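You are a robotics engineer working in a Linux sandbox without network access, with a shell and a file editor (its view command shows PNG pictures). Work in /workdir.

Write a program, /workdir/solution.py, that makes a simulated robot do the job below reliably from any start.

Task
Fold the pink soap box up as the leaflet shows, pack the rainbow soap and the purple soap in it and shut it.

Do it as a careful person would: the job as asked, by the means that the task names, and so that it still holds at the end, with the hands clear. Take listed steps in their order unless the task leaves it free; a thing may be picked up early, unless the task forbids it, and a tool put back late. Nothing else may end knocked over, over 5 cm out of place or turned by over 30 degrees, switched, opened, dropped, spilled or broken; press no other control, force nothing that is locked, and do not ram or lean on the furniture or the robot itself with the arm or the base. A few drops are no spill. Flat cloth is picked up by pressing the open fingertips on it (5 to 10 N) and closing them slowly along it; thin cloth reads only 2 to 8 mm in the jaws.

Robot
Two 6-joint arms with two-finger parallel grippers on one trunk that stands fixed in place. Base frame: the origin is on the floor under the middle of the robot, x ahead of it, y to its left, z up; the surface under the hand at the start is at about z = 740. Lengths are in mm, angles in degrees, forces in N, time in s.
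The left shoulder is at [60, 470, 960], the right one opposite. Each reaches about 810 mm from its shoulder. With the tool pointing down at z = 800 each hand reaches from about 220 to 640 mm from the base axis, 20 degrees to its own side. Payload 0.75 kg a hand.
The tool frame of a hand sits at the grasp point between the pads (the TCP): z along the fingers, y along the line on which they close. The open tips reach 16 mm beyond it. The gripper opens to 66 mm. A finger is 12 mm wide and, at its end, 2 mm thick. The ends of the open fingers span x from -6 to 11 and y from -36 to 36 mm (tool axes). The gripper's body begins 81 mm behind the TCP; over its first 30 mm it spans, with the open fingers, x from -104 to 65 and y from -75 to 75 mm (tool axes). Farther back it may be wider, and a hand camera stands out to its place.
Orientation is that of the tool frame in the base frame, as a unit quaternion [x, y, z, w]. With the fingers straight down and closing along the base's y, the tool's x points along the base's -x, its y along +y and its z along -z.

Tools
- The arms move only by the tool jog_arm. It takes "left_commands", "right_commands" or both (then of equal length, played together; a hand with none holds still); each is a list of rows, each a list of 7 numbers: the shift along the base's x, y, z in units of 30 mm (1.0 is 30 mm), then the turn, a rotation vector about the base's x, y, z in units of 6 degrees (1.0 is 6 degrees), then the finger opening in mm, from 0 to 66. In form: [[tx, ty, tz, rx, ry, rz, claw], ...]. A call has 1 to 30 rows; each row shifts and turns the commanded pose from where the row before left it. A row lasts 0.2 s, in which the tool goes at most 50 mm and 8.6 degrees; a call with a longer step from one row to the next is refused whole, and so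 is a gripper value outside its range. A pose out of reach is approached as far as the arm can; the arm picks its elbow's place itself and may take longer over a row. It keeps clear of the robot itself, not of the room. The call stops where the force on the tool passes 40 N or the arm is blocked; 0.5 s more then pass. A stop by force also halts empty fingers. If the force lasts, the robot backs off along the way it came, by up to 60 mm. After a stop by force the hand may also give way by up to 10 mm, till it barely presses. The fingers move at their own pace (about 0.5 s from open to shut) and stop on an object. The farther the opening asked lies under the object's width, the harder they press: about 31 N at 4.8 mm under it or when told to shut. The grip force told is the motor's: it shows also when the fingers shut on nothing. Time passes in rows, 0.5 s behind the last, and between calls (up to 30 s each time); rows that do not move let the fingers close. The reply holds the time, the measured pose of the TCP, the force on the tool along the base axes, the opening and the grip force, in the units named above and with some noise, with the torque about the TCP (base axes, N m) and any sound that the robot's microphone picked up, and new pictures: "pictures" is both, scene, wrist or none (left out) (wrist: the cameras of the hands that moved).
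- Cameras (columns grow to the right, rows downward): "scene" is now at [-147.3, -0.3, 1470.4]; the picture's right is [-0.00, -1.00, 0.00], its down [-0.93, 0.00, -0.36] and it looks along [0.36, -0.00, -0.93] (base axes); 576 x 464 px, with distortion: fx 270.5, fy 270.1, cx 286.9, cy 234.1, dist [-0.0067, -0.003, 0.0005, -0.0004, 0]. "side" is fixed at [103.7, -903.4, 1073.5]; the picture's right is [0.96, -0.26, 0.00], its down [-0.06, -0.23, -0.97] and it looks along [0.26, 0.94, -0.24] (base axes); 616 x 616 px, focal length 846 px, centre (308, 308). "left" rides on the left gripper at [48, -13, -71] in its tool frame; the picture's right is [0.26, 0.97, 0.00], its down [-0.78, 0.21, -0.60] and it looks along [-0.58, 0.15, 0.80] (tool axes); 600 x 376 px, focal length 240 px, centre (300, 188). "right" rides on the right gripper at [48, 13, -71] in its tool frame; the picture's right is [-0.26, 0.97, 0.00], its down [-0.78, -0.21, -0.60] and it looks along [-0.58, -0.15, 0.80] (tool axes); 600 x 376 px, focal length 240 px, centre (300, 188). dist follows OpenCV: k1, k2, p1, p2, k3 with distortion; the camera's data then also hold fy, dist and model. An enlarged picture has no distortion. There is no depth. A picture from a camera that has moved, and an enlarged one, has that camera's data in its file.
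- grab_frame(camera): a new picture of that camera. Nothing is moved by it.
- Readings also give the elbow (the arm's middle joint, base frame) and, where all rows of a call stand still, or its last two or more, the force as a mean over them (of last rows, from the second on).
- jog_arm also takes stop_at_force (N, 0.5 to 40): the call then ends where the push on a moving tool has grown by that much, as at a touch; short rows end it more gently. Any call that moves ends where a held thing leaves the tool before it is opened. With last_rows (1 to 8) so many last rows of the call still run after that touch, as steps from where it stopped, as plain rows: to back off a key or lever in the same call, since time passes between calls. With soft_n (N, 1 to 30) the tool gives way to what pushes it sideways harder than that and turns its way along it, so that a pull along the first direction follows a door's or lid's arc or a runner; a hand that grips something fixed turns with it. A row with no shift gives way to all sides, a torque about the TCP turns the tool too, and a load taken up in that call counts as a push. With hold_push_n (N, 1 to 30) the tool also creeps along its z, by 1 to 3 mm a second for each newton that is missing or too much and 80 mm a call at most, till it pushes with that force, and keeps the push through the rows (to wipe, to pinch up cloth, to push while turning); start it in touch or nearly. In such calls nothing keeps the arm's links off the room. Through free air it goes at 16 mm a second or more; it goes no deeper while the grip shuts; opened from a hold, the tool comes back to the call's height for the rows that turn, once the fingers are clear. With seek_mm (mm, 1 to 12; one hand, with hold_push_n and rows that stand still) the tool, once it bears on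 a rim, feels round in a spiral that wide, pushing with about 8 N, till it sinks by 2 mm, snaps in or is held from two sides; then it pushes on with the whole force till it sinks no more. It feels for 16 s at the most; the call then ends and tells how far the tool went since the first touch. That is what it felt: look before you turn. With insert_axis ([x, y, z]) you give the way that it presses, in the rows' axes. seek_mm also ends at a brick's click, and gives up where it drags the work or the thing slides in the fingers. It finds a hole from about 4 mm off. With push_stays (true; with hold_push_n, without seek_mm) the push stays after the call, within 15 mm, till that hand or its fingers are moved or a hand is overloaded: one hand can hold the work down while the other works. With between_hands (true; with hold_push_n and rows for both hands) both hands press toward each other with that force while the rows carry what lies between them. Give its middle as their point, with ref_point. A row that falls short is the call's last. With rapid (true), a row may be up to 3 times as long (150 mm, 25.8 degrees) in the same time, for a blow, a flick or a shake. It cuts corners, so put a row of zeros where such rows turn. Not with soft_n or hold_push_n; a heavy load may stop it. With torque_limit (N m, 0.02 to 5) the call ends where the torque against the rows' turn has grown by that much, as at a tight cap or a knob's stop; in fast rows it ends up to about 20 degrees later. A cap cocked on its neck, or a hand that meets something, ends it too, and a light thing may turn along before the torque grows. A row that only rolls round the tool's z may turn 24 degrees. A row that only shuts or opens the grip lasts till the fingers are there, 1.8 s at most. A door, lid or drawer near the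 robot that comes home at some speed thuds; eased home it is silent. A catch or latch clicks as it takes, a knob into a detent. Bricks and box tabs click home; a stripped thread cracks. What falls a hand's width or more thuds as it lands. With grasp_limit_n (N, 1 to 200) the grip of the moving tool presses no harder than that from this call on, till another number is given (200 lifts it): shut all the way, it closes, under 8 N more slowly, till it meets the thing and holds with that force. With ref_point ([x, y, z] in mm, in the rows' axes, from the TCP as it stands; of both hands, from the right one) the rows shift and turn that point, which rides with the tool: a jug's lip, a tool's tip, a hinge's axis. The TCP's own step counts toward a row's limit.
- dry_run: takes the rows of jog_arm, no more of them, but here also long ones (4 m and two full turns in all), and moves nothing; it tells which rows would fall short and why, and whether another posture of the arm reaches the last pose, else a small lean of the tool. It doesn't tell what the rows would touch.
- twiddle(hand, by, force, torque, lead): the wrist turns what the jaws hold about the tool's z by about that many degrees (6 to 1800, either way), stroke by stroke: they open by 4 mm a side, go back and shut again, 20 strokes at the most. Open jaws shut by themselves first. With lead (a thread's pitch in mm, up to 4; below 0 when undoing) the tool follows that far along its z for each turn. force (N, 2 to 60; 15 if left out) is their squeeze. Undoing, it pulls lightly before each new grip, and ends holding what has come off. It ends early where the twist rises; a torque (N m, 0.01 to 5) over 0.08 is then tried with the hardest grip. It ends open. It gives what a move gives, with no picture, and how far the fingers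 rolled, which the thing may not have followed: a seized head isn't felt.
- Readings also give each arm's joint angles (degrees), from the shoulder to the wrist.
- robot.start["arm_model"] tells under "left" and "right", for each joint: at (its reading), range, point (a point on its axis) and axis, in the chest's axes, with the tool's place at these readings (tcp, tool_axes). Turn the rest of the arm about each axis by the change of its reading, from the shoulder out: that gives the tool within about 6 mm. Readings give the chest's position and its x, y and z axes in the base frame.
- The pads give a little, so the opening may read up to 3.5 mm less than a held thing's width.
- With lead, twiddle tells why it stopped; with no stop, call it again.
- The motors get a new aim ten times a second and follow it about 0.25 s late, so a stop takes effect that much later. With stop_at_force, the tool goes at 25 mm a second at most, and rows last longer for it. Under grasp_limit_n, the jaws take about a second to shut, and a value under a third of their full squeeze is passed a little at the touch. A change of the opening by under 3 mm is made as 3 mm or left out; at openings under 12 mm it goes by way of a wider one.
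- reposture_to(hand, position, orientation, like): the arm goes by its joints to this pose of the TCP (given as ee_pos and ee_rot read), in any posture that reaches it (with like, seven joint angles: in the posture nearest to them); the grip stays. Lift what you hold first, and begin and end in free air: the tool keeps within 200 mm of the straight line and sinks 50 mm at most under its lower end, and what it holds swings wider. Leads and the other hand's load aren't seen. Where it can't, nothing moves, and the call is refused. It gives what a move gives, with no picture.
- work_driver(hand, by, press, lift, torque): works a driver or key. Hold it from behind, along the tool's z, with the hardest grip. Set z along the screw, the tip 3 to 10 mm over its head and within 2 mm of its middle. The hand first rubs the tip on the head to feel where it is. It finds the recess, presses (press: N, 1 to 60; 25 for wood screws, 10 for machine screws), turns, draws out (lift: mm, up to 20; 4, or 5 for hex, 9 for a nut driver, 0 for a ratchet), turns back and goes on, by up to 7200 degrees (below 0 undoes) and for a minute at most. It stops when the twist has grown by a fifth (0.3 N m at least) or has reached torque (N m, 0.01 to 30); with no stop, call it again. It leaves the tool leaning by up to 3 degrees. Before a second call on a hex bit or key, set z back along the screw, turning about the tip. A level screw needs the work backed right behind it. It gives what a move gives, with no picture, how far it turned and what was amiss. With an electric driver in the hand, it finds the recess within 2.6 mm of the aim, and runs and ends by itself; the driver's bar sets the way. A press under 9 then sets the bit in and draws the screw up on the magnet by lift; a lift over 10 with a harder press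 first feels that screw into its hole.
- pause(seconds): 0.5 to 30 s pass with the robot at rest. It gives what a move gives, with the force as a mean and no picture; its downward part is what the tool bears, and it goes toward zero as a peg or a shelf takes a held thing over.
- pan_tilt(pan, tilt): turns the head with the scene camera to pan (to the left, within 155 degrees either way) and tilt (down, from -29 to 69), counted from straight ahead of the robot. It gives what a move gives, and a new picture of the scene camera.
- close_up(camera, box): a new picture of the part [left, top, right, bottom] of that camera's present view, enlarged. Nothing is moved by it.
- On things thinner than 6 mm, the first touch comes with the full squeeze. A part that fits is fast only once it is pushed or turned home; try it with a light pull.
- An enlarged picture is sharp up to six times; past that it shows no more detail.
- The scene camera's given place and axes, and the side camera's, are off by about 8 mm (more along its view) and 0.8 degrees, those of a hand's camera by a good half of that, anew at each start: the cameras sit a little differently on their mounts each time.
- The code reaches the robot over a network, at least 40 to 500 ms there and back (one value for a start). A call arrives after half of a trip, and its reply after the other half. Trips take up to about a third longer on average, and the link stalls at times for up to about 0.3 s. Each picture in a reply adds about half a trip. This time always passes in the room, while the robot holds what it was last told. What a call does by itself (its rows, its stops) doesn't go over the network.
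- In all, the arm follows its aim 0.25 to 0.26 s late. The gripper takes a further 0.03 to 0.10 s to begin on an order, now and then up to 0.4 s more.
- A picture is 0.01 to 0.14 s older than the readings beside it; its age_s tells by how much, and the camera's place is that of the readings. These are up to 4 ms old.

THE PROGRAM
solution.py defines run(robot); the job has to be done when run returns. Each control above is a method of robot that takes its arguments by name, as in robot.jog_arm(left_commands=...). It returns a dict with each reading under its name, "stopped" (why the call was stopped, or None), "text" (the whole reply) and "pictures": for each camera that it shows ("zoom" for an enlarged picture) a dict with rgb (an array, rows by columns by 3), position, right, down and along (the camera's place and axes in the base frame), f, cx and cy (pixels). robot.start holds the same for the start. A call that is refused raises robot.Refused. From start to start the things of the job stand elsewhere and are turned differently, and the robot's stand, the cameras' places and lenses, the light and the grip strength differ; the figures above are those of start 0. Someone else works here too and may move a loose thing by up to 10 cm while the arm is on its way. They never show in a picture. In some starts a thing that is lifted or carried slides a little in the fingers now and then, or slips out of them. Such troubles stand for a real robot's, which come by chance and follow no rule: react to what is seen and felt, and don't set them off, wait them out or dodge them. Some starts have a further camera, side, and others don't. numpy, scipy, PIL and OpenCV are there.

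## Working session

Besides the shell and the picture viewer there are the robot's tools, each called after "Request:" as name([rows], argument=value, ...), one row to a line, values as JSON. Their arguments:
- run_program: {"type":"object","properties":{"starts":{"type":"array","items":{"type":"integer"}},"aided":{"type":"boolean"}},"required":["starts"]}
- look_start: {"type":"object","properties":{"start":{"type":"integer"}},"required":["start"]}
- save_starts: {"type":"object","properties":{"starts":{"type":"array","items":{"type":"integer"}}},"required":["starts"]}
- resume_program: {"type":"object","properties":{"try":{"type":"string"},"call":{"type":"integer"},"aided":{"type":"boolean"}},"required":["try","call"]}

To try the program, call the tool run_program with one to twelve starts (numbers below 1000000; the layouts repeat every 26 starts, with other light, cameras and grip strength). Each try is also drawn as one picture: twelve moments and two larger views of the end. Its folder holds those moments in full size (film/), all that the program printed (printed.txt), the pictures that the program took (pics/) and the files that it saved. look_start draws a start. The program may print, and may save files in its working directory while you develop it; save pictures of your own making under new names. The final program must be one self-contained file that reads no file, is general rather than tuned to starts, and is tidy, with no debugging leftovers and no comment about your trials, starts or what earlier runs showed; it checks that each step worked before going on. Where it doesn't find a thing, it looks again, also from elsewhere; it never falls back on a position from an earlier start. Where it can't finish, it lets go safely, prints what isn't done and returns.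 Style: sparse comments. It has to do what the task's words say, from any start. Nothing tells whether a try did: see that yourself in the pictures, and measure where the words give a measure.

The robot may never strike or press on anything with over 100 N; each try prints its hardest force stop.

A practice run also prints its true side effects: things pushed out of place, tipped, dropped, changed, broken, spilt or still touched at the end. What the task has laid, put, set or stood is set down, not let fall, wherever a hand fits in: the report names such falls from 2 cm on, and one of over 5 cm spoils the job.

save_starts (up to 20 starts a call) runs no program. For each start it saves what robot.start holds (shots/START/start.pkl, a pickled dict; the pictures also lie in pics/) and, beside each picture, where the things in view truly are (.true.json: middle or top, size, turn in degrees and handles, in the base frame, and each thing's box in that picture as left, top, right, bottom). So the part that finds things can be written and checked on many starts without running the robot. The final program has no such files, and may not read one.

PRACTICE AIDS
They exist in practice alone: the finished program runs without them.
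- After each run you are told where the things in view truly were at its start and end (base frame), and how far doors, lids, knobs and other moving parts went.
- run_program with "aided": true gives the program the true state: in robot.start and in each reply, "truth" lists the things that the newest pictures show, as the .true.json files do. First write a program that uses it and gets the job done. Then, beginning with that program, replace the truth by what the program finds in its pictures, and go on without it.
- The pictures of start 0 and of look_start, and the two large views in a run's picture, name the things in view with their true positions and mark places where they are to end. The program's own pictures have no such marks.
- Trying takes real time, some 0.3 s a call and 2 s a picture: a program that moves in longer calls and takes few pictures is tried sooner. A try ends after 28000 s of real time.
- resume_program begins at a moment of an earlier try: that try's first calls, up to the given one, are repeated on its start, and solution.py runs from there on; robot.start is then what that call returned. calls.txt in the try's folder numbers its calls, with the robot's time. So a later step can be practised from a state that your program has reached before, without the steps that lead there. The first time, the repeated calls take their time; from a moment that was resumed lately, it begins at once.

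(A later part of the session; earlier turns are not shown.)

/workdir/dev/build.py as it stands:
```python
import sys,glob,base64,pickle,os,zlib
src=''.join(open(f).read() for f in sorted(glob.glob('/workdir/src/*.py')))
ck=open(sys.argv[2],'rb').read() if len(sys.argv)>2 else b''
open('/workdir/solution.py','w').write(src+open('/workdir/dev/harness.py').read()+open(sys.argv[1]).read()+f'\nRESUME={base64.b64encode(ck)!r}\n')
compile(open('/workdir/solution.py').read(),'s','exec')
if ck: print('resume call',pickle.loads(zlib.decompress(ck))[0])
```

View /workdir/dev/m.png

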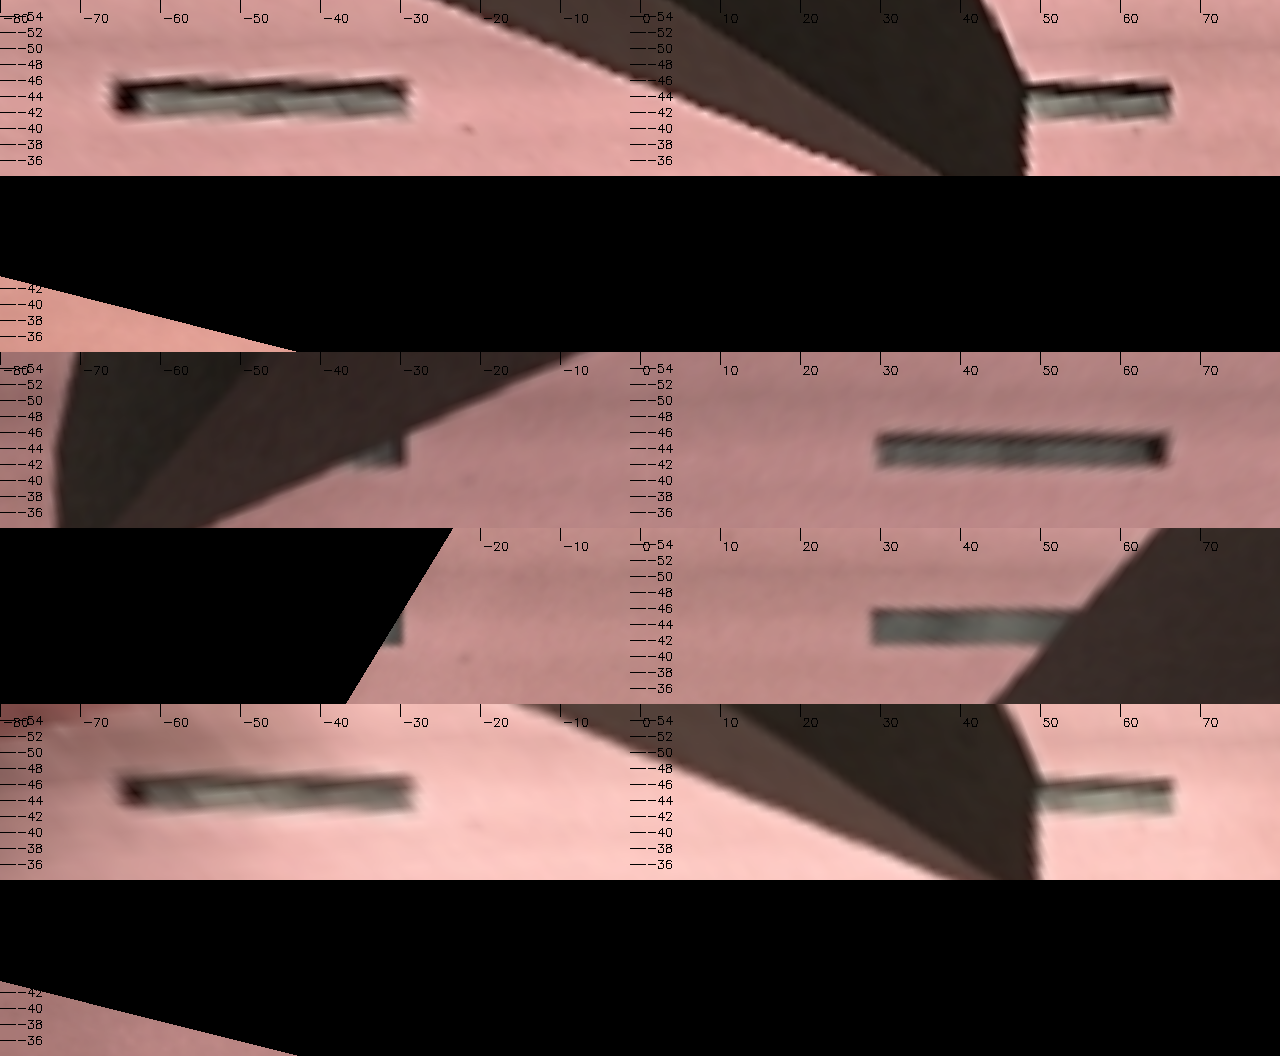

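```bash
cd /workdir; wc -l src/*.py dev/harness.py dev/lib.py dev/build.py; cat src/a_core.py src/b_card.py
```

```text
  444 src/a_core.py
  103 src/b_card.py
  240 src/c_vision.py
   61 src/d_calib.py
  235 src/e_plan.py
  556 src/f_job.py
  106 dev/harness.py
   39 dev/lib.py
    6 dev/build.py
 1790 total
"""Folds the pink mailer box, packs both soaps and shuts the lid."""
from contextlib import suppress
from functools import lru_cache
from itertools import permutations, product

import cv2
import numpy as np
from scipy import ndimage, sparse
from scipy.optimize import least_squares
from scipy.sparse.csgraph import dijkstra
from scipy.spatial import cKDTree
from scipy.spatial.transform import Rotation

TABLE = 740.0
UP = np.array([0.0, 0.0, 1.0])
TIP = np.array([2.7, 0.0, 16.0])  # middle between the finger ends, tool frame


class Failed(Exception):
    pass


class Slipped(Failed):
    pass


def vec(*v):
    return np.array(v, float)


def unit(v):
    return np.asarray(v, float) / np.linalg.norm(v)


def cross(a, b):
    return vec(a[1] * b[2] - a[2] * b[1], a[2] * b[0] - a[0] * b[2], a[0] * b[1] - a[1] * b[0])


def exp3(w):
    return cv2.Rodrigues(np.asarray(w, float))[0]


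def log3(R):
    v = vec(R[2, 1] - R[1, 2], R[0, 2] - R[2, 0], R[1, 0] - R[0, 1]) / 2
    s, c = np.linalg.norm(v), (np.trace(R) - 1) / 2
    if c < -0.99:
        return Rotation.from_matrix(R).as_rotvec()
    return v if s < 1e-9 else v * np.arctan2(s, c) / s


def turn(axis, degrees):
    return exp3(unit(axis) * np.radians(degrees))


def wrap(degrees):
    return (degrees + 180) % 360 - 180


def sind(a):
    return np.sin(np.radians(a))


def cosd(a):
    return np.cos(np.radians(a))


class Pose:
    def __init__(self, p, R=np.eye(3)):
        self.p, self.R = np.array(p, float), R

    def __mul__(self, other):
        return Pose(self.p + self.R @ other.p, self.R @ other.R)

    def __call__(self, points):
        return np.asarray(points, float) @ self.R.T + self.p

    def inv(self):
        return Pose(-self.R.T @ self.p, self.R.T)

    def shifted(self, *d):
        return Pose(self.p + np.ravel(d), self.R)

    def to(self, other):
        return np.r_[other.p - self.p, log3(other.R @ self.R.T)]

    def step(self, d):
        return Pose(self.p + d[:3], exp3(d[3:]) @ self.R)

    def swung(self, point, axis, degrees):
        R = turn(axis, degrees)
        return Pose(point + R @ (self.p - point), R @ self.R)

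    @property
    def yaw(self):
        return np.degrees(np.arctan2(self.R[1, 0], self.R[0, 0]))


ORIGIN = Pose((0, 0, 0))


def flat_pose(x, y, yaw):
    return Pose([x, y, TABLE], turn(UP, yaw))


def aim(heading, lean, roll=0.0):
    """Tool axes for fingers that lean from straight down toward a heading.

    At roll 0 the jaws close crosswise to the heading, with the camera below the fingers.
    """
    return turn(UP, heading) @ turn((0, 1, 0), 180 - lean) @ turn(UP, roll)


def heading_of(direction):
    return np.degrees(np.arctan2(direction[1], direction[0]))


def placed(point, R, on_hand):
    return Pose(point - R @ np.array(on_hand, float), R)


@lru_cache
def hand_points(opening, spacing=12):
    """Points that fill the hand. Its parts are given by cross sections: x from, to, y from, to, way behind the ends."""
    parts = [[(-22, 22, -77, 77, 85), (-42, 28, -77, 77, 115)], [(30, 62, -26, 26, 84), (30, 62, -26, 26, 112)],
             [(-113, -105, -25, 25, 103), (-126, -40, -25, 25, 127), (-76, -40, -25, 25, 152)],
             [(-48, 30, -28, 28, 115), (-48, 30, -28, 28, 235)]]
    finger = vec((-5, 5, 0, 2, 0), (-30, 28, 4.5, 27, 57), (-24, 24, 4.5, 27, 85)) + vec(0, 0, 1, 1, 0) * opening / 2
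    parts += [finger, finger * (1, 1, -1, -1, 1)]
    between = lambda a, b, length: np.linspace(a, b, int(abs(length) / spacing) + 2)
    return np.unique([(x, y, -depth) for part in parts for a, b in zip(part, part[1:])
                      for x0, x1, y0, y1, depth in between(a, b, b[4] - a[4])
                      for x in between(x0, x1, x1 - x0) for y in between(y0, y1, y1 - y0)], axis=0)


def yawed(degrees):
    c, s = cosd(degrees), sind(degrees)
    return np.stack([c, -s, 0 * c, s, c, 0 * c, 0 * c, 0 * c, 0 * c + 1], -1).reshape(*np.shape(degrees), 3, 3)


class Arm:
    """Kinematics, calibration and friction feed-forward of one arm. Poses are those of the finger ends."""

    JOINTS = [0, 1, 3, 4, 5, 6]
    BAND = np.radians([0.2, 0.55, 0.45, 0.15, 0.18, 0.15])
    BAND_PER_NM = np.radians([0, 0.075, 0, 0, 0, 0])
    SAG_PER_NM = np.radians([0, 0.17, 0.085, 0, 0, 0])
    STIFFNESS = vec(140, 260, 230, 60, 60, 30)
    # joint zeros, link lag, link sag (degrees), camera shift (mm), camera turn (degrees)
    CAL_MEAN = np.r_[np.zeros(6), -0.05, -0.15, -0.15, -0.12, -0.05, -0.1, np.zeros(8)]
    CAL_SD = np.r_[1, 1, 1, 2.5, 2.5, 2.5, np.full(6, 0.05), 0.06, 0.15, np.full(3, 4.0), np.full(3, 0.35)]

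    def __init__(self, start, name):
        model, chest = start["arm_model"][name], np.array(start["chest position"])
        self.name, self.sign = name, 1 if name == "left" else -1
        self.zero = np.radians(model["at"])[self.JOINTS]
        self.limits = np.radians(model["range"])[self.JOINTS]
        self.points = np.array(model["point"])[self.JOINTS] + chest
        self.axes = np.array([unit(model["axis"][j]) for j in self.JOINTS])
        axes = Rotation.from_matrix(np.array(model["tool_axes"]).T).as_matrix()
        self.home = Pose(model["tcp"] + chest, axes)
        self.stretched = self.fk(np.zeros(6))
        self.rest = Pose((380, 470 * self.sign, 950), aim(0, 10))
        self.cal = self.CAL_MEAN.copy()
        self.side = np.zeros(6)
        self.read(start)
        self.claw = 66.0
        self.trim = np.zeros(18)  # offset of the command, friction band, local rest
        self.trim_cov = np.diag(np.radians([0] * 6 + [0.1, 0.2, 0.1] + [0.06] * 9) ** 2)
        self.restart(self.q - self.SAG_PER_NM * self.gravity(self.q))

    def read(self, reply):
        get = lambda key: np.array(reply[f"{self.name}_{key}"], float)
        tcp = Pose(get("ee_pos"), Rotation.from_quat(get("ee_rot")).as_matrix())
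        self.q = self.ik(tcp, np.radians(get("joint angles"))[self.JOINTS])[0]
        self.force, self.width = get("ft_force"), float(get("gripper_width"))

    def restart(self, commanded):
        """Begins anew from a guess at the commanded angles; the filter finds what is off."""
        self.goal, self.load, self.strain = self.q.copy(), np.zeros(3), np.zeros(6)
        self.sent = self.fk(commanded)[0]
        self.trim[:6] = self.trim_cov[:6] = self.trim_cov[:, :6] = 0
        self.trim_cov[:6, :6] = np.diag(np.r_[2, 2, 6, np.radians([0.7] * 3)] ** 2)

    def fk(self, q):
        R, t, axes, points = np.eye(3), np.zeros(3), [], []
        for axis, point, angle in zip(self.axes, self.points, q - self.zero):
            axes.append(R @ axis)
            points.append(R @ point + t)
            R = R @ exp3(axis * angle)
            t = points[-1] - R @ point
        return Pose(t, R) * self.home, np.array(axes), np.array(points)

    def jacobian(self, q, offset=np.zeros(3)):
        tcp, axes, points = self.fk(q)
        return tcp, np.r_[np.cross(axes, tcp(offset) - points).T, axes.T]

    def ik(self, tcp, q):
        weight = vec(1, 1, 1, 200, 200, 200)
        for _ in range(40):
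            now, J = self.jacobian(q)
            error, J = now.to(tcp) * weight, J * weight[:, None]
            if np.linalg.norm(error) < 0.02:
                break
            d = np.linalg.solve(J.T @ J + 4 * np.eye(6), J.T @ error)
            q = np.clip(q + d * min(1, 0.3 / np.abs(d).max()), *self.limits.T)
        return q, np.linalg.norm(error)

    def gravity(self, q):
        tcp, axes, p = self.fk(q)
        fore = 0.9 * (p[2] + p[4]) / 2 + 0.3 * p[5] + 0.7 * tcp((0, 0, -100))
        moments = fore + 0.8 * (p[1] + p[2]) / 2 - 2.7 * p[1], fore - 1.9 * p[2]
        return vec(0, *[-0.0098 * axes[j + 1] @ cross(m, UP) for j, m in enumerate(moments)], 0, 0, 0)

    def slack(self, gravity, side, cal):
        sag = vec(0, cal[12] * (gravity[1] - 7.5), cal[13] * (gravity[2] - 4), 0, 0, 0)
        return np.radians(cal[:6] + cal[6:12] * side + sag)

    def true_tcp(self, q, side, cal):
        return self.fk(q + self.slack(self.gravity(q), side, cal))[0]

    @property
    def pose(self):
        return self.true_tcp(self.q, self.side, self.cal) * Pose(TIP)

    @property
    def target(self):
        return self.true_tcp(self.goal, self.side, self.cal) * Pose(TIP)

    def mount(self, view):
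        return self.fk(self.q)[0].inv() * view.pose

    def camera(self, mount, q=None, side=None, cal=None):
        q, side, cal = (self.q, self.side, self.cal) if q is None else (q, side, cal)
        return self.true_tcp(q, side, cal) * mount.step(np.r_[cal[14:17], np.radians(cal[17:])])

    def trim_matrix(self, q, side):
        tcp, J = self.jacobian(q)
        weight = vec(1, 1, 1, 200, 200, 200)
        J = J * weight[:, None]
        inverse = np.linalg.solve(J.T @ J + 400 * np.eye(6), J.T) * weight
        return np.c_[inverse[:, :3], inverse[:, 3:] @ tcp.R, np.diag(side), np.eye(6)]

    def motor_aim(self, q, side, load):
        g = self.gravity(q)
        push = self.jacobian(q, TIP)[1][:3].T @ load / 1000 / self.STIFFNESS
        band = self.BAND + self.BAND_PER_NM * np.abs(g)
        return q + band * side - self.SAG_PER_NM * g + push + self.strain + self.trim_matrix(q, side) @ self.trim

    def learn(self, moved):
        """After a move through free air, what is left of the error trims the feed-forward."""
        drift = np.radians(0.1) * min(1.0, np.abs(moved).max() / 0.3 + 0.2)
        self.trim_cov[12:, 12:] += np.eye(6) * drift ** 2
        sliding = np.abs(self.side) > 0.99
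        if sliding.any():
            H = self.trim_matrix(self.goal, self.side)[sliding]
            gain = self.trim_cov @ H.T @ np.linalg.inv(H @ self.trim_cov @ H.T + np.eye(len(H)) * np.radians(0.07) ** 2)
            self.trim += gain @ np.clip((self.goal - self.q)[sliding], -0.03, 0.03)
            self.trim_cov -= gain @ H @ self.trim_cov

    def absorb(self, limit):
        """What the joints lag behind under a load is kept as a lead of the command, up to a force."""
        strain = self.strain + self.goal - self.q
        J = self.jacobian(self.q, TIP)[1][:3]
        force = np.linalg.solve(J @ (J / self.STIFFNESS).T / 1000, J @ strain)
        self.strain, self.goal = strain * min(1, limit / (np.linalg.norm(force) + 1e-6)), self.q.copy()
        return np.linalg.norm(force)

    def trace(self, poses, speed):
        """Link angles along straight lines through the poses."""
        now, path = self.target, []
        q = self.goal + self.slack(self.gravity(self.goal), self.side, self.cal)
        for pose in poses:
            d = now.to(pose)
            n = int(np.ceil(max(np.linalg.norm(d[:3]) / speed, np.linalg.norm(d[3:]) / min(0.1, speed / 90), 1e-3)))
            for k in range(1, n + 1):
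                q, miss = self.ik(now.step(d * k / n) * Pose(-TIP), q)
                if miss > 3:
                    raise Failed(f"the {self.name} hand can't reach {pose.p.round()}")
                path.append(q)
            now = pose
        return path

    def postures(self, p, R):
        """Joint angles (degrees) for many poses at once, and the weight's moment on the shoulder."""
        tcp, _, joints = self.stretched
        upper, fore = joints[2] - joints[1], np.linalg.norm(joints[4] - joints[2])
        hand = tcp(TIP) - joints[4]
        wrist = p - R @ hand - joints[1]
        azimuth, out = heading_of(wrist.T), np.hypot(wrist[:, 0], wrist[:, 1])
        span, length = np.linalg.norm(wrist, axis=1), np.linalg.norm(upper)
        corner = lambda a, b: np.degrees(np.arccos(np.clip((a * a + span * span - b * b) / (2 * a * span), -1, 1)))
        slope = np.degrees(np.arctan2(out, wrist[:, 2]))
        rise, dip = slope - corner(length, fore), slope + corner(fore, length)
        shoulder = rise - heading_of(upper[[2, 0]])
        M = yawed(-azimuth) @ R
        s, c = sind(dip)[:, None], cosd(dip)[:, None]
        x, y, z = c * M[:, 0] - s * M[:, 2], M[:, 1], s * M[:, 0] + c * M[:, 2]
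        q = np.c_[-azimuth, shoulder, dip - shoulder, -heading_of([x[:, 2], y[:, 2]]),
                  np.degrees(np.arccos(np.clip(z[:, 2], -1, 1))), -heading_of([-z[:, 0], z[:, 1]])]
        q[:, [0, 3, 5]] *= self.sign
        return q, 0.0098 * (0.85 * length * sind(rise) + 1.45 * out + 102 * M[:, 0, 2])

    def route(self, pose, detour):
        """Poses on the way that the joints would take, raised so that it doesn't sag, and shifted by a detour."""
        end, start = np.radians(self.postures(pose.p[None], pose.R[None])[0][0]), self.target
        way = [start.shifted(detour)]
        for k in np.linspace(0, 1, int(np.abs(end - self.goal).max() / 0.4) + 2)[1:-1]:
            at = self.fk(self.goal + k * (end - self.goal))[0] * Pose(TIP)
            at.p[2] = max(at.p[2], start.p[2] + k * (pose.p[2] - start.p[2]))
            way.append(at.shifted(detour))
        way.append(pose.shifted(detour))
        return way + [pose] if np.any(detour) else way[1:]

    def stay(self, count, claw=None, load=None):
        return self.rows([self.target] * count, claw=claw, load=load)

    def row(self, q):
        tcp = self.fk(q)[0]
        d, self.sent = self.sent.to(tcp), tcp
        n = int(max(np.linalg.norm(d[:3]) / 48, np.degrees(np.linalg.norm(d[3:])) / 8.4)) + 1
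        return [[*map(float, d[:3] / 30 / n), *map(float, np.degrees(d[3:]) / 6 / n), float(self.claw)]] * n

    def rows(self, poses, speed=10.0, claw=None, load=None):
        """Rows through the poses. Speed is in mm a row; load is the force to exert by the end."""
        rows, path = [], self.trace(poses, speed)
        link = self.goal + self.slack(self.gravity(self.goal), self.side, self.cal)
        load0, load1 = self.load, self.load if load is None else np.array(load, float)
        self.claw = self.claw if claw is None else claw
        relax = 0 if load is None else self.strain / len(path)
        for k, q in enumerate(path):
            side = np.clip(self.side + (q - link) / np.radians(0.05), -1, 1)
            # Joints that turn back are first taken across their dead band.
            if np.abs(side - self.side)[:3].max() > 1 and np.abs(q - link).max() < 0.04:
                here = link - self.slack(self.gravity(self.goal), side, self.cal)
                rows += self.row(self.motor_aim(here, side, self.load))
            self.side, link = side, q
            self.load, self.strain = load0 + (load1 - load0) * (k + 1) / len(path), self.strain - relax
            self.goal = q - self.slack(self.gravity(self.goal), side, self.cal)
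            rows += self.row(self.motor_aim(self.goal, side, self.load))
        return rows


class Rig:
    def __init__(self, robot):
        self.robot = robot
        self.left, self.right = Arm(robot.start, "left"), Arm(robot.start, "right")
        self.arms = self.left, self.right
        self.room = None
        self.grey = {}

    def other(self, arm):
        return self.right if arm is self.left else self.left

    @staticmethod
    def pad(rows):
        length = max(map(len, rows.values()))
        for arm, own in rows.items():
            own += [[0.0] * 6 + [float(arm.claw)]] * (length - len(own))
        return length

    def send(self, rows, **options):
        for k in range(0, self.pad(rows), 30):
            reply = self.robot.jog_arm(**{f"{arm.name}_commands": own[k:k + 30] for arm, own in rows.items()}, **options)
            for arm in self.arms:
                arm.read(reply)
            trouble = reply["stopped"] or ("a pose was out of reach" if "out of reach" in reply["text"] else None)
            if trouble:
                for arm in rows:
                    arm.restart(arm.q)
                LOG("STOP", trouble[:110])  #DEV
                raise (Slipped if "left the tool" in trouble else Failed)(trouble)
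        return reply

    def move(self, arm, *poses, speed=25.0, claw=None, load=None, free=False):
        """Free tells that nothing is touched, so that the move may trim the feed-forward."""
        before = arm.goal
        reply = self.send({arm: arm.rows(poses or [arm.target], speed, claw, load)})
        if free:
            arm.learn(arm.goal - before)
        return reply

    def travel(self, arm, pose, *then, claw=None, speed=35):
        """Goes through free air, by a detour where the short way comes too near the other hand or the room."""
        other = self.other(arm)
        tree, hand = cKDTree(other.pose(hand_points(round(other.width)))), hand_points(round(max(arm.width, claw or 0)), 30)
        options = []
        for x, y, z in ((0, 0, 0), (0, 0, 50), (0, 70, 30), (-50, 70, 80), (0, 150, 60), (-100, 120, 140)):
            with suppress(Failed):
                route = arm.route(pose, vec(x, y * arm.sign, z))
                points = np.array([arm.fk(q)[0](hand + TIP) for q in arm.trace(route, 35)])
                gaps = tree.query(points, distance_upper_bound=40)[0].min(1)
                if self.room:
                    gaps = np.minimum(gaps, self.room.clearance(points).min(1))
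                options.append((gaps.min(), route))
                if gaps.min() >= min(30, gaps[0] - 2, gaps[-1] - 2):
                    break
        gap, route = max(options, key=lambda option: option[0], default=(0, None))
        if len(options) > 1: LOG("detour", arm.name, [o[0] for o in options])  #DEV
        if route is None:
            raise Failed(f"the {arm.name} hand finds no way to {pose.p.round()}")
        self.move(arm, *route, *then, speed=speed, claw=claw, free=True)

    def park(self, arm):
        if np.linalg.norm(arm.target.p - arm.rest.p) > 30:
            self.travel(arm, arm.rest, speed=45)

    def move_together(self, arms, stations, speed, load=None):
        """The hands pass stations in step; each station has a pose for each hand."""
        rows = {arm: [] for arm in arms}
        for poses in stations:
            for arm, pose in zip(arms, poses):
                rows[arm] += arm.rows([pose], speed, 0, load)
            self.pad(rows)
        self.send(rows)

    def servo(self, arm, pose, limit=10, claw=None, tolerance=1.5, tries=3):
        """Goes to a pose against a load that isn't known. Gives the distance that is left."""
        for _ in range(tries):
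            force = arm.absorb(limit)
            with suppress(Slipped):
                self.move(arm, pose, speed=5, claw=claw)
            miss = np.linalg.norm(arm.pose.p - pose.p)
            self.servoed = force, _  #DEV
            if miss < tolerance:
                break
        return miss

    def grab(self, arm):
        return View(self.robot.grab_frame(camera=arm.name)["pictures"][arm.name], self.grey.get(arm.name))

    def look(self, arm):
        """A picture from the hand's camera, placed by the calibrated arm."""
        view = self.grab(arm)
        view.pose = arm.camera(arm.mount(view))
        return view

    def overview(self):
        for arm in self.arms:
            self.park(arm)
        wide = View(self.robot.pan_tilt(pan=0, tilt=53)["pictures"]["scene"])
        uv = wide.project([(x, y, TABLE) for x in (215, 720) for y in (-430, 480)])
        picture = self.robot.close_up(camera="scene", box=np.r_[uv.min(0), uv.max(0)].tolist())["pictures"]["zoom"]
        table = [(x, y, TABLE) for x in range(260, 560, 10) for y in range(-300, 560, 10)]
        return View(picture, View(picture).grey_at(table))


# The blank in its own frame: x along the box, y toward the lid, origin under the middle of the floor.
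CARD = 2.9
SOAP = vec(64, 50, 24)


def mirrored(*half):
    return list(half) + [(-x, y) for x, y in half[::-1]]


class Panel:
    def __init__(self, parent, crease, outward, corners):
        self.parent, self.crease, self.out = parent, vec(*crease, CARD / 2), vec(*outward, 0)
        self.axis = cross(self.out, UP)
        corners = np.c_[corners, np.zeros(len(corners))]
        self.length = ((corners - self.crease) @ self.out).max()
        rim, edges = [], []
        for a, b in zip(corners, np.roll(corners, -1, 0)):
            length, along = np.linalg.norm(b - a), unit(b - a)
            normal = cross(along, UP) * np.sign(cross(along, UP) @ (a - corners.mean(0)))
            rim += list(np.linspace(a, b, int(length / 8) + 2)[:-1])
            edges += [(a + t * along, along, normal) for t in np.arange(2, length - 2, 3) if length > 8]
        self.rim, self.edges = np.array(rim), np.array(edges)


def cut_blank():
    panels = {
        "floor": Panel(None, (0, 0), (0, 1), mirrored((86.5, 51.5), (86.5, -51.5))),
        "front wall": Panel("floor", (0, -51.5), (0, -1), mirrored((87, -51.5), (87, -88))),
        "wall top": Panel("front wall", (0, -88), (0, -1), mirrored((84, -88), (84, -94.5))),
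        "inner wall": Panel("wall top", (0, -94.5), (0, -1), mirrored(
            (83.5, -94.5), (81.1, -127.8), (65.1, -127.8), (63.3, -130.4), (31.9, -130.4), (30.2, -127.8))),
        "back wall": Panel("floor", (0, 51.5), (0, 1), mirrored((86.5, 87.6), (86.5, 51.5))),
        "lid": Panel("back wall", (0, 87.6), (0, 1), mirrored((82.5, 180.5), (82.5, 87.6))),
        "lid flap": Panel("lid", (0, 180.5), (0, 1), mirrored((65.8, 208.1), (77.3, 180.5)))}
    for hand, s in (("left", -1), ("right", 1)):
        panels[f"{hand} side"] = Panel("floor", (86.5 * s, 0), (s, 0), vec(s, 1) * [
            (86.5, 48.2), (122.7, 48.2), (122.7, -48.2), (86.5, -48.2)])
        panels[f"{hand} lid wing"] = Panel("lid", (82.3 * s, 140), (s, 0), vec(s, 1) * [
            (82.3, 173.5), (110.4, 163.1), (110.4, 124.6), (103.2, 110.4), (95.3, 100), (82.3, 93.6)])
        for end, t in (("front", -1), ("back", 1)):
            panels[f"{hand} {end} ear"] = Panel(f"{hand} side", (105 * s, 48.2 * t), (0, t), vec(s, t) * [
                (90.1, 48.2), (90.1, 92.6), (111, 92.6), (120.9, 73), (120.9, 48.2)])
    return panels


PANELS = cut_blank()


def hangs_on(name, crease):
    return name is not None and (name == crease or hangs_on(PANELS[name].parent, crease))


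def panel_frames(pose, angles):
    """For each panel, the pose that takes its place in the flat blank to where it is now."""
    frames = {"floor": pose}
    for name, panel in PANELS.items():
        if panel.parent:
            frames[name] = frames[panel.parent] * ORIGIN.swung(panel.crease, panel.axis, angles.get(name, 0))
    return frames


def card_points(angles):
    return np.concatenate([frame(PANELS[name].rim) for name, frame in panel_frames(ORIGIN, angles).items()])


class Crease:
    """Where to put one finger's end to fold a panel up from a flat one. Places are (outward, up) from the crease."""

    def __init__(self, box, name, roll, opening, along=0, lean=12, length=None):
        panel = PANELS[name]
        self.out, self.lean, self.opening = box.R @ panel.out, lean, opening
        self.origin = box((panel.crease + along * np.abs(panel.axis)) * (1, 1, 0))
        self.length = length or panel.length
        self.R = aim(heading_of(-self.out), lean, roll)
        self.finger = vec(0, np.sign(self.R[:, 1] @ self.out) * opening / 2, 0)

    def vector(self, u, z):
        return u * self.out + z * UP

    def leaning(self, lean):
        return turn(cross(UP, self.out), lean - self.lean) @ self.R

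    def pose(self, u, z, lean=None):
        return placed(self.origin + self.vector(u, z), self.R if lean is None else self.leaning(lean), self.finger)

    def straddle(self, outer, inner):
        """The hand's pose and opening that put its two finger ends at two places."""
        du, dz = np.subtract(outer, inner)
        middle = self.origin + self.vector(*np.add(outer, inner) / 2)
        return Pose(middle, self.leaning(heading_of((du, -dz)))), float(np.hypot(du, dz))

    def place(self, arm):
        d = arm.pose(self.finger) - self.origin
        return vec(d @ self.out, d[2])

    def touching(self, angle, z):
        """How far out the finger's end is, at height z, when the finger bears on the panel's outside."""
        half, s, c = CARD / 2, sind(angle), cosd(angle)
        below_edge = half + self.length * s - half * c - z
        on_edge = self.length * c + half * s - below_edge * np.tan(np.radians(self.lean + 4.5))
        return max(on_edge, ((z - half) * c + half) / s)
```

```bash
cd /workdir; cat src/c_vision.py
```

```text
def sample(image, uv):
    uv = uv.astype(np.float32)
    return cv2.remap(image.astype(np.float32), uv[..., 0], uv[..., 1], cv2.INTER_LINEAR, borderValue=(np.nan,) * 4)


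def chroma(rgb):
    r, g, b = np.moveaxis(np.log(rgb + 8), -1, 0)
    return r + b - 2 * g, r - b


class View:
    """A picture, white-balanced by the table's grey."""

    def __init__(self, picture, grey=None):
        self.rgb, self.f = picture["rgb"], picture["f"]
        self.centre = vec(picture["cx"], picture["cy"]) - 0.5
        axes = np.stack([picture["right"], picture["down"], picture["along"]], 1)
        self.pose = Pose(picture["position"], Rotation.from_matrix(axes).as_matrix())
        smooth = cv2.GaussianBlur(self.rgb * np.float32(1 if grey is None else 150 / grey), (0, 0), 0.7)
        self.light = smooth.mean(2)
        self.red = smooth[..., 0] + smooth[..., 2] - 2 * smooth[..., 1]
        self.magenta, self.warm = chroma(cv2.blur(smooth, (3, 3)))
        self.pink = (self.magenta > 0.15) & (self.warm > 0.03) & (self.light > 35)
        self.card = np.where(self.pink, 1.0, np.where(self.light < 70, 0.0, -1.0))

    def pixels(self, local):
        return self.centre + self.f * local[..., :2] / np.maximum(local[..., 2:], 1)

    def project(self, points):
        return self.pixels(self.pose.inv()(points))

    def from_above(self, image, plane, x, y):
        """The picture as it falls on a grid in a plane."""
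        return sample(image, self.project(plane(np.stack([*np.meshgrid(x, y, indexing="ij"), 0 * np.outer(x, y)], -1))))

    def grey_at(self, points):
        uv = self.project(points)[None]
        usable = sample(self.card, uv)[0] < -0.5
        return np.median(sample(self.rgb, uv)[0][usable], 0) if usable.any() else None


def finger_corners(view, light, mount):
    """The two end corners of each open finger, from a picture with a light ground behind them."""
    found = []
    for y in (-33, 33):
        uv = view.pixels(mount.inv()(TIP + [[5, y, 0], [-5, y, 0], [0, y, -16]]))
        u, v = uv[:2].mean(0).astype(int) - 50
        patch = cv2.resize(light[v:v + 100, u:u + 100], None, fx=4, fy=4, interpolation=cv2.INTER_CUBIC)
        dark, bright = np.percentile(patch, [5, 65])
        _, labels, stats, _ = cv2.connectedComponentsWithStats((patch < dark + 0.45 * (bright - dark)).astype(np.uint8))
        points = (np.argwhere(labels == 1 + stats[1:, 4].argmax())[:, ::-1] + 0.5) / 4 - 0.5 + (u, v)
        along = unit(uv[0] - uv[1])
        out = vec(along[1], -along[0])
        out *= np.sign(out @ (uv[0] - uv[2]))
        for direction in (out + 0.9 * along, out - 0.3 * along):
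            reach = points @ direction
            found.append(points[reach > reach.max() - 0.25].mean(0))
    return np.array(found)


def faces(view, frames):
    """The same frames, each raised to the face that the camera sees."""
    return {name: frame * Pose((0, 0, CARD * (frame.inv()(view.pose.p)[2] > CARD / 2))) for name, frame in frames.items()}


def fill(shape, polygons):
    mask = np.zeros(shape, np.uint8)
    for polygon in polygons:
        if len(polygon) > 2:
            cv2.fillPoly(mask, [np.round(polygon * 16).astype(np.int32)], 1, shift=4)
    return mask


def silhouette(view, box, angles):
    to_camera = view.pose.inv()
    rims = [(to_camera * face)(PANELS[name].rim) for name, face in faces(view, panel_frames(box, angles)).items()]
    return fill(view.light.shape, [view.pixels(rim[rim[:, 2] > 15]) for rim in rims]) > 0


def likeliest_angle(view, box, angles, name, candidates):
    """The crease's angle that best explains where the picture is pink. Ties go to the angle expected."""
    expected = angles.get(name, 0)
    return max(candidates, key=lambda a: view.card[silhouette(view, box, {**angles, name: a})].sum() - 4 * abs(a - expected))


def outline_match(view, box, angles):
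    """The share of the model's outline, where the robot doesn't hide it, that has card inside and none outside."""
    inside = silhouette(view, box, angles).astype(np.uint8)
    around = lambda mask, size: cv2.dilate(mask.astype(np.uint8), np.ones((size, size))) > 0
    outline = around(inside, 3) & around(1 - inside, 3) & ~around(view.card == 0, 9)
    return (around(view.card > 0, 9) & around(view.card < 0, 9))[outline].sum() / (outline.sum() + 1)


def find_box(view, angles, near, cell=3.0):
    """Rough pose of the box in an overview, by its outline; dark parts may hide it."""
    x, y, half = np.arange(0, 800, cell), np.arange(-600, 600, cell), int(250 / cell)
    top = np.pad(np.nan_to_num(view.from_above(view.card, flat_pose(0, 0, 0), x, y)), half)
    best = (0.0, None)
    for yaw in range(-180, 180, 3):
        polygons = []
        for name, face in faces(view, panel_frames(flat_pose(*near, yaw), angles)).items():
            rays = face(PANELS[name].rim) - view.pose.p
            on_table = view.pose.p + rays * (TABLE - view.pose.p[2]) / rays[:, 2:]
            polygons.append((on_table[:, :2] - near)[:, ::-1] / cell + half)
        shape = fill((2 * half + 1,) * 2, polygons).astype(np.float32)
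        match = cv2.matchTemplate(top, 2 * shape - cv2.dilate(shape, np.ones((9, 9))), cv2.TM_CCORR) / shape.sum()
        i, j = np.unravel_index(match.argmax(), match.shape)
        if match[i, j] > best[0]:
            best = (match[i, j], flat_pose(x[i], y[j], yaw))
    LOG("find_box", best[0], best[1] and (*best[1].p[:2], best[1].yaw))  #DEV
    if best[0] < 0.3:
        raise Failed("the box isn't seen")
    return best[1]


def match_edges(view, box, angles, reach):
    """Searches across the model's outline for where the card ends.

    Gives for each point found its panel, its place in the flat blank, its pixel and the outline's normal there.
    """
    frames, to_camera, parts = panel_frames(box, angles), view.pose.inv(), []
    for index, (name, face) in enumerate(faces(view, frames).items()):
        point, along, outward = PANELS[name].edges.swapaxes(0, 1)
        seen = [(to_camera * face)(p) for p in (point, point + 0.1 * along, point + 0.1 * outward)]
        parts.append(np.c_[np.full(len(point), index), frames[name].inv()(face(point)), seen[0][:, 2],
                           np.hstack([view.pixels(p) for p in seen])])
    panel, flat, depth, uv, ahead, beyond = np.split(np.concatenate(parts), [1, 4, 5, 7, 9], 1)
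    normal = (ahead - uv)[:, ::-1] * (-1, 1) / (np.linalg.norm(ahead - uv, axis=1, keepdims=True) + 1e-9)
    normal *= np.sign(((beyond - uv) * normal).sum(1, keepdims=True))
    covered = sample(silhouette(view, box, angles), uv[:, None] + normal[:, None] * vec(3, 6)[:, None]).max(1)
    steps = np.arange(-reach - 6, reach + 6.1, 0.5)
    line = uv[:, None] + normal[:, None] * steps[:, None]
    red, light, pink = (sample(image, line) for image in (view.red, view.light, view.pink))
    drop = red[:, 10:-14] - red[:, 14:-10] + 0.3 * np.maximum(light[:, 10:-14] - light[:, 14:-10], 0)
    clean = (pink[:, 6:-18] > 0.5) & (pink[:, 24:] < 0.5) & (light[:, 24:] > 0.45 * light[:, 6:-18])
    drop = np.where(clean & np.isfinite(drop), drop, 0)
    i, j = np.arange(len(uv)), drop.argmax(1).clip(1, drop.shape[1] - 2)
    before, peak, after = drop[i, j - 1], drop[i, j], drop[i, j + 1]
    shift = steps[12:-12][j] + 0.5 * np.clip((after - before) / (2 * (2 * peak - before - after) + 1e-6), -0.5, 0.5)
    valid = (peak > 8) & (depth[:, 0] > 20) & (covered < 0.5)
    return panel[valid, 0].astype(int), flat[valid], (uv + normal * shift[:, None])[valid], normal[valid]


def fit_box(view, guess, angles, spread, loose=(), reaches=(30, 20, 12, 8, 5, 3, 3)):
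    """Refines the pose and the bent creases. Gives both, the number of edge points that agree, and their information."""
    creases = [name for name in PANELS if angles.get(name) or name in loose]
    moved_by = np.array([[hangs_on(name, crease) for crease in creases] for name in PANELS])
    spread = np.r_[spread[:3], np.radians(np.r_[spread[3:], [12 if name in loose else 2 for name in creases]])]
    box, bends, to_camera = guess, np.zeros(len(creases)), view.pose.inv()
    bent = lambda: {name: angles.get(name, 0) + bend for name, bend in zip(creases, np.degrees(bends))}
    for reach in reaches:
        panel, flat, seen, normal = match_edges(view, box, bent(), reach)
        if len(panel) < 15:
            return guess, angles, 0, None
        for _ in range(3):
            frames = panel_frames(box, bent())
            R, p = np.array([f.R for f in frames.values()]), np.array([f.p for f in frames.values()])
            world = np.einsum("nij,nj->ni", R[panel], flat) + p[panel]
            local = to_camera(world)
            error = ((view.pixels(local) - seen) * normal).sum(1)
            slope = view.f / local[:, 2:] * np.c_[normal, -(normal * local[:, :2]).sum(1) / local[:, 2]] @ view.pose.R.T
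            swings = [np.cross(world - frames[name](PANELS[name].crease), slope) @ frames[name].R @ PANELS[name].axis
                      * moved_by[panel, k] for k, name in enumerate(creases)]
            J = np.column_stack([slope, np.cross(world - box.p, slope), *swings])
            weight = 1 / (1 + (error / max(0.6, reach / 5)) ** 2) / max(1, reach / 4) ** 2
            information = J.T @ (J * weight[:, None])
            step = -np.linalg.solve(information + np.diag(spread ** -2),
                                    J.T @ (weight * error) + np.r_[guess.to(box), bends] / spread ** 2)
            box, bends = box.step(step[:6]), bends + step[6:]
    return box, bent(), int((np.abs(error) < 1).sum()), information


def soap_print(name, cell):
    """The colours of a soap's top."""
    x, y = np.meshgrid(*[np.arange(-int(size / cell), int(size / cell) + 1) * cell for size in SOAP[:2] / 2], indexing="ij")
    if name == "purple soap":
        rgb = np.where(np.abs(x)[..., None] < 15.5, (205, 200, 175), (135, 85, 175))
    else:
        colours = vec((105, 55, 150), (45, 80, 170), (60, 135, 70), (220, 190, 50), (220, 120, 40), (190, 50, 45), (210,) * 3)
        ring = np.digitize(np.hypot(x, y + 13.5), (8, 11.7, 15.4, 19.1, 22.8, 26.5))
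        rgb = colours[np.where(y > -13.5, ring, 6)]
    return np.dstack(chroma(cv2.GaussianBlur(rgb.astype(np.float32), (0, 0), 1.2 / cell)))


def find_soap(view, name, near, span):
    """Pose of the middle of a soap's top, searched in the plane of a pose; None if it isn't there."""
    colours = np.dstack([view.magenta, view.warm]) * (view.light > 45)[..., None]
    for cell, span, turns in ((2.5, span, range(0, 360, 10)), (0.8, 6, range(-8, 9))):
        template, results = soap_print(name, cell), []
        places = np.arange(-span, span + cell, cell)
        x, y = (places[0] + (np.arange(len(places) + size - 1) - size // 2) * cell for size in template.shape[:2])
        for angle in turns:
            plane = near * Pose((0, 0, 0), turn(UP, angle))
            misfit = cv2.matchTemplate(np.nan_to_num(view.from_above(colours, plane, x, y)), template, cv2.TM_SQDIFF)
            i, j = np.unravel_index(misfit.argmin(), misfit.shape)
            results.append((misfit[i, j] / (template ** 2).sum(), plane * Pose((places[i], places[j], 0))))
        misfit, near = min(results, key=lambda result: result[0])
    LOG("soap", name, round(100 * misfit), near.p, near.yaw)  #DEV
    return near if misfit < 0.5 else None


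class Room:
    """Distances to the robot's platform, to low things like the board and to tall ones like the leaflet."""

    CELL, PLATFORM = 4.0, (172, 830)

    def __init__(self, view, box, angles, soaps, on_table):
        self.on_table = on_table
        x, y = np.arange(0, 800, self.CELL), np.arange(-700, 700, self.CELL)
        top = lambda image: np.nan_to_num(view.from_above(image, flat_pose(0, 0, 0), x, y))
        grown = lambda mask, by: ndimage.distance_transform_edt(~mask) * self.CELL < by
        shade = cv2.GaussianBlur(np.log(view.light + 8), (0, 0), 1)
        edges = top(np.hypot(*np.gradient(shade))) > 0.03
        low = (top(view.warm) > 0.2) & (top(view.magenta) < 0.05)
        for soap in soaps:
            low |= np.hypot(x[:, None] - soap.p[0], y - soap.p[1]) < 46
        low = ndimage.binary_opening(low, np.ones((5, 5)))
        robot = ndimage.binary_opening(top(view.light) < 70, np.ones((4, 4)))
        known = grown(low | robot, 32) | grown(top(silhouette(view, box, angles)) > 0.5, 20)
        tall = edges & (x[:, None] > 330) & ~known
        patches, _ = ndimage.label(grown(tall, 20))
        tall &= np.bincount(patches[tall], minlength=patches.max() + 1)[patches] > 40
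        tall = ~grown(~grown(tall, 60), 60) | tall | (x[:, None] > 760)
        self.low, self.tall = (ndimage.distance_transform_edt(~mask) * self.CELL for mask in (low, tall))

    def overhang(self, points):
        """How far points may lie beyond the table's near edge, which the platform hides."""
        y = np.arange(-700, 700, 10)
        edge = (self.on_table[:, :1] + 0.27 * np.abs(self.on_table[:, 1:2] - y)).min(0) - 10
        return np.interp(points[..., 1], y, np.minimum(edge, 235)) - points[..., 0]

    def clearance(self, points):
        x, y, z = np.moveaxis(points, -1, 0)
        height, column = z - TABLE, np.clip((y + 702) / self.CELL, 0, self.low.shape[1] - 1).astype(int)
        at = lambda table, x: table[np.clip(x / self.CELL + 0.5, 0, len(table) - 1).astype(int), column]
        platform = np.where(height > 12, np.maximum(x - self.PLATFORM[0], z - self.PLATFORM[1]), np.inf)
        leaning_back = at(self.tall, x - 0.4 * height)
        return np.minimum(np.minimum(np.maximum(at(self.low, x), height - 30), leaning_back), platform)
```

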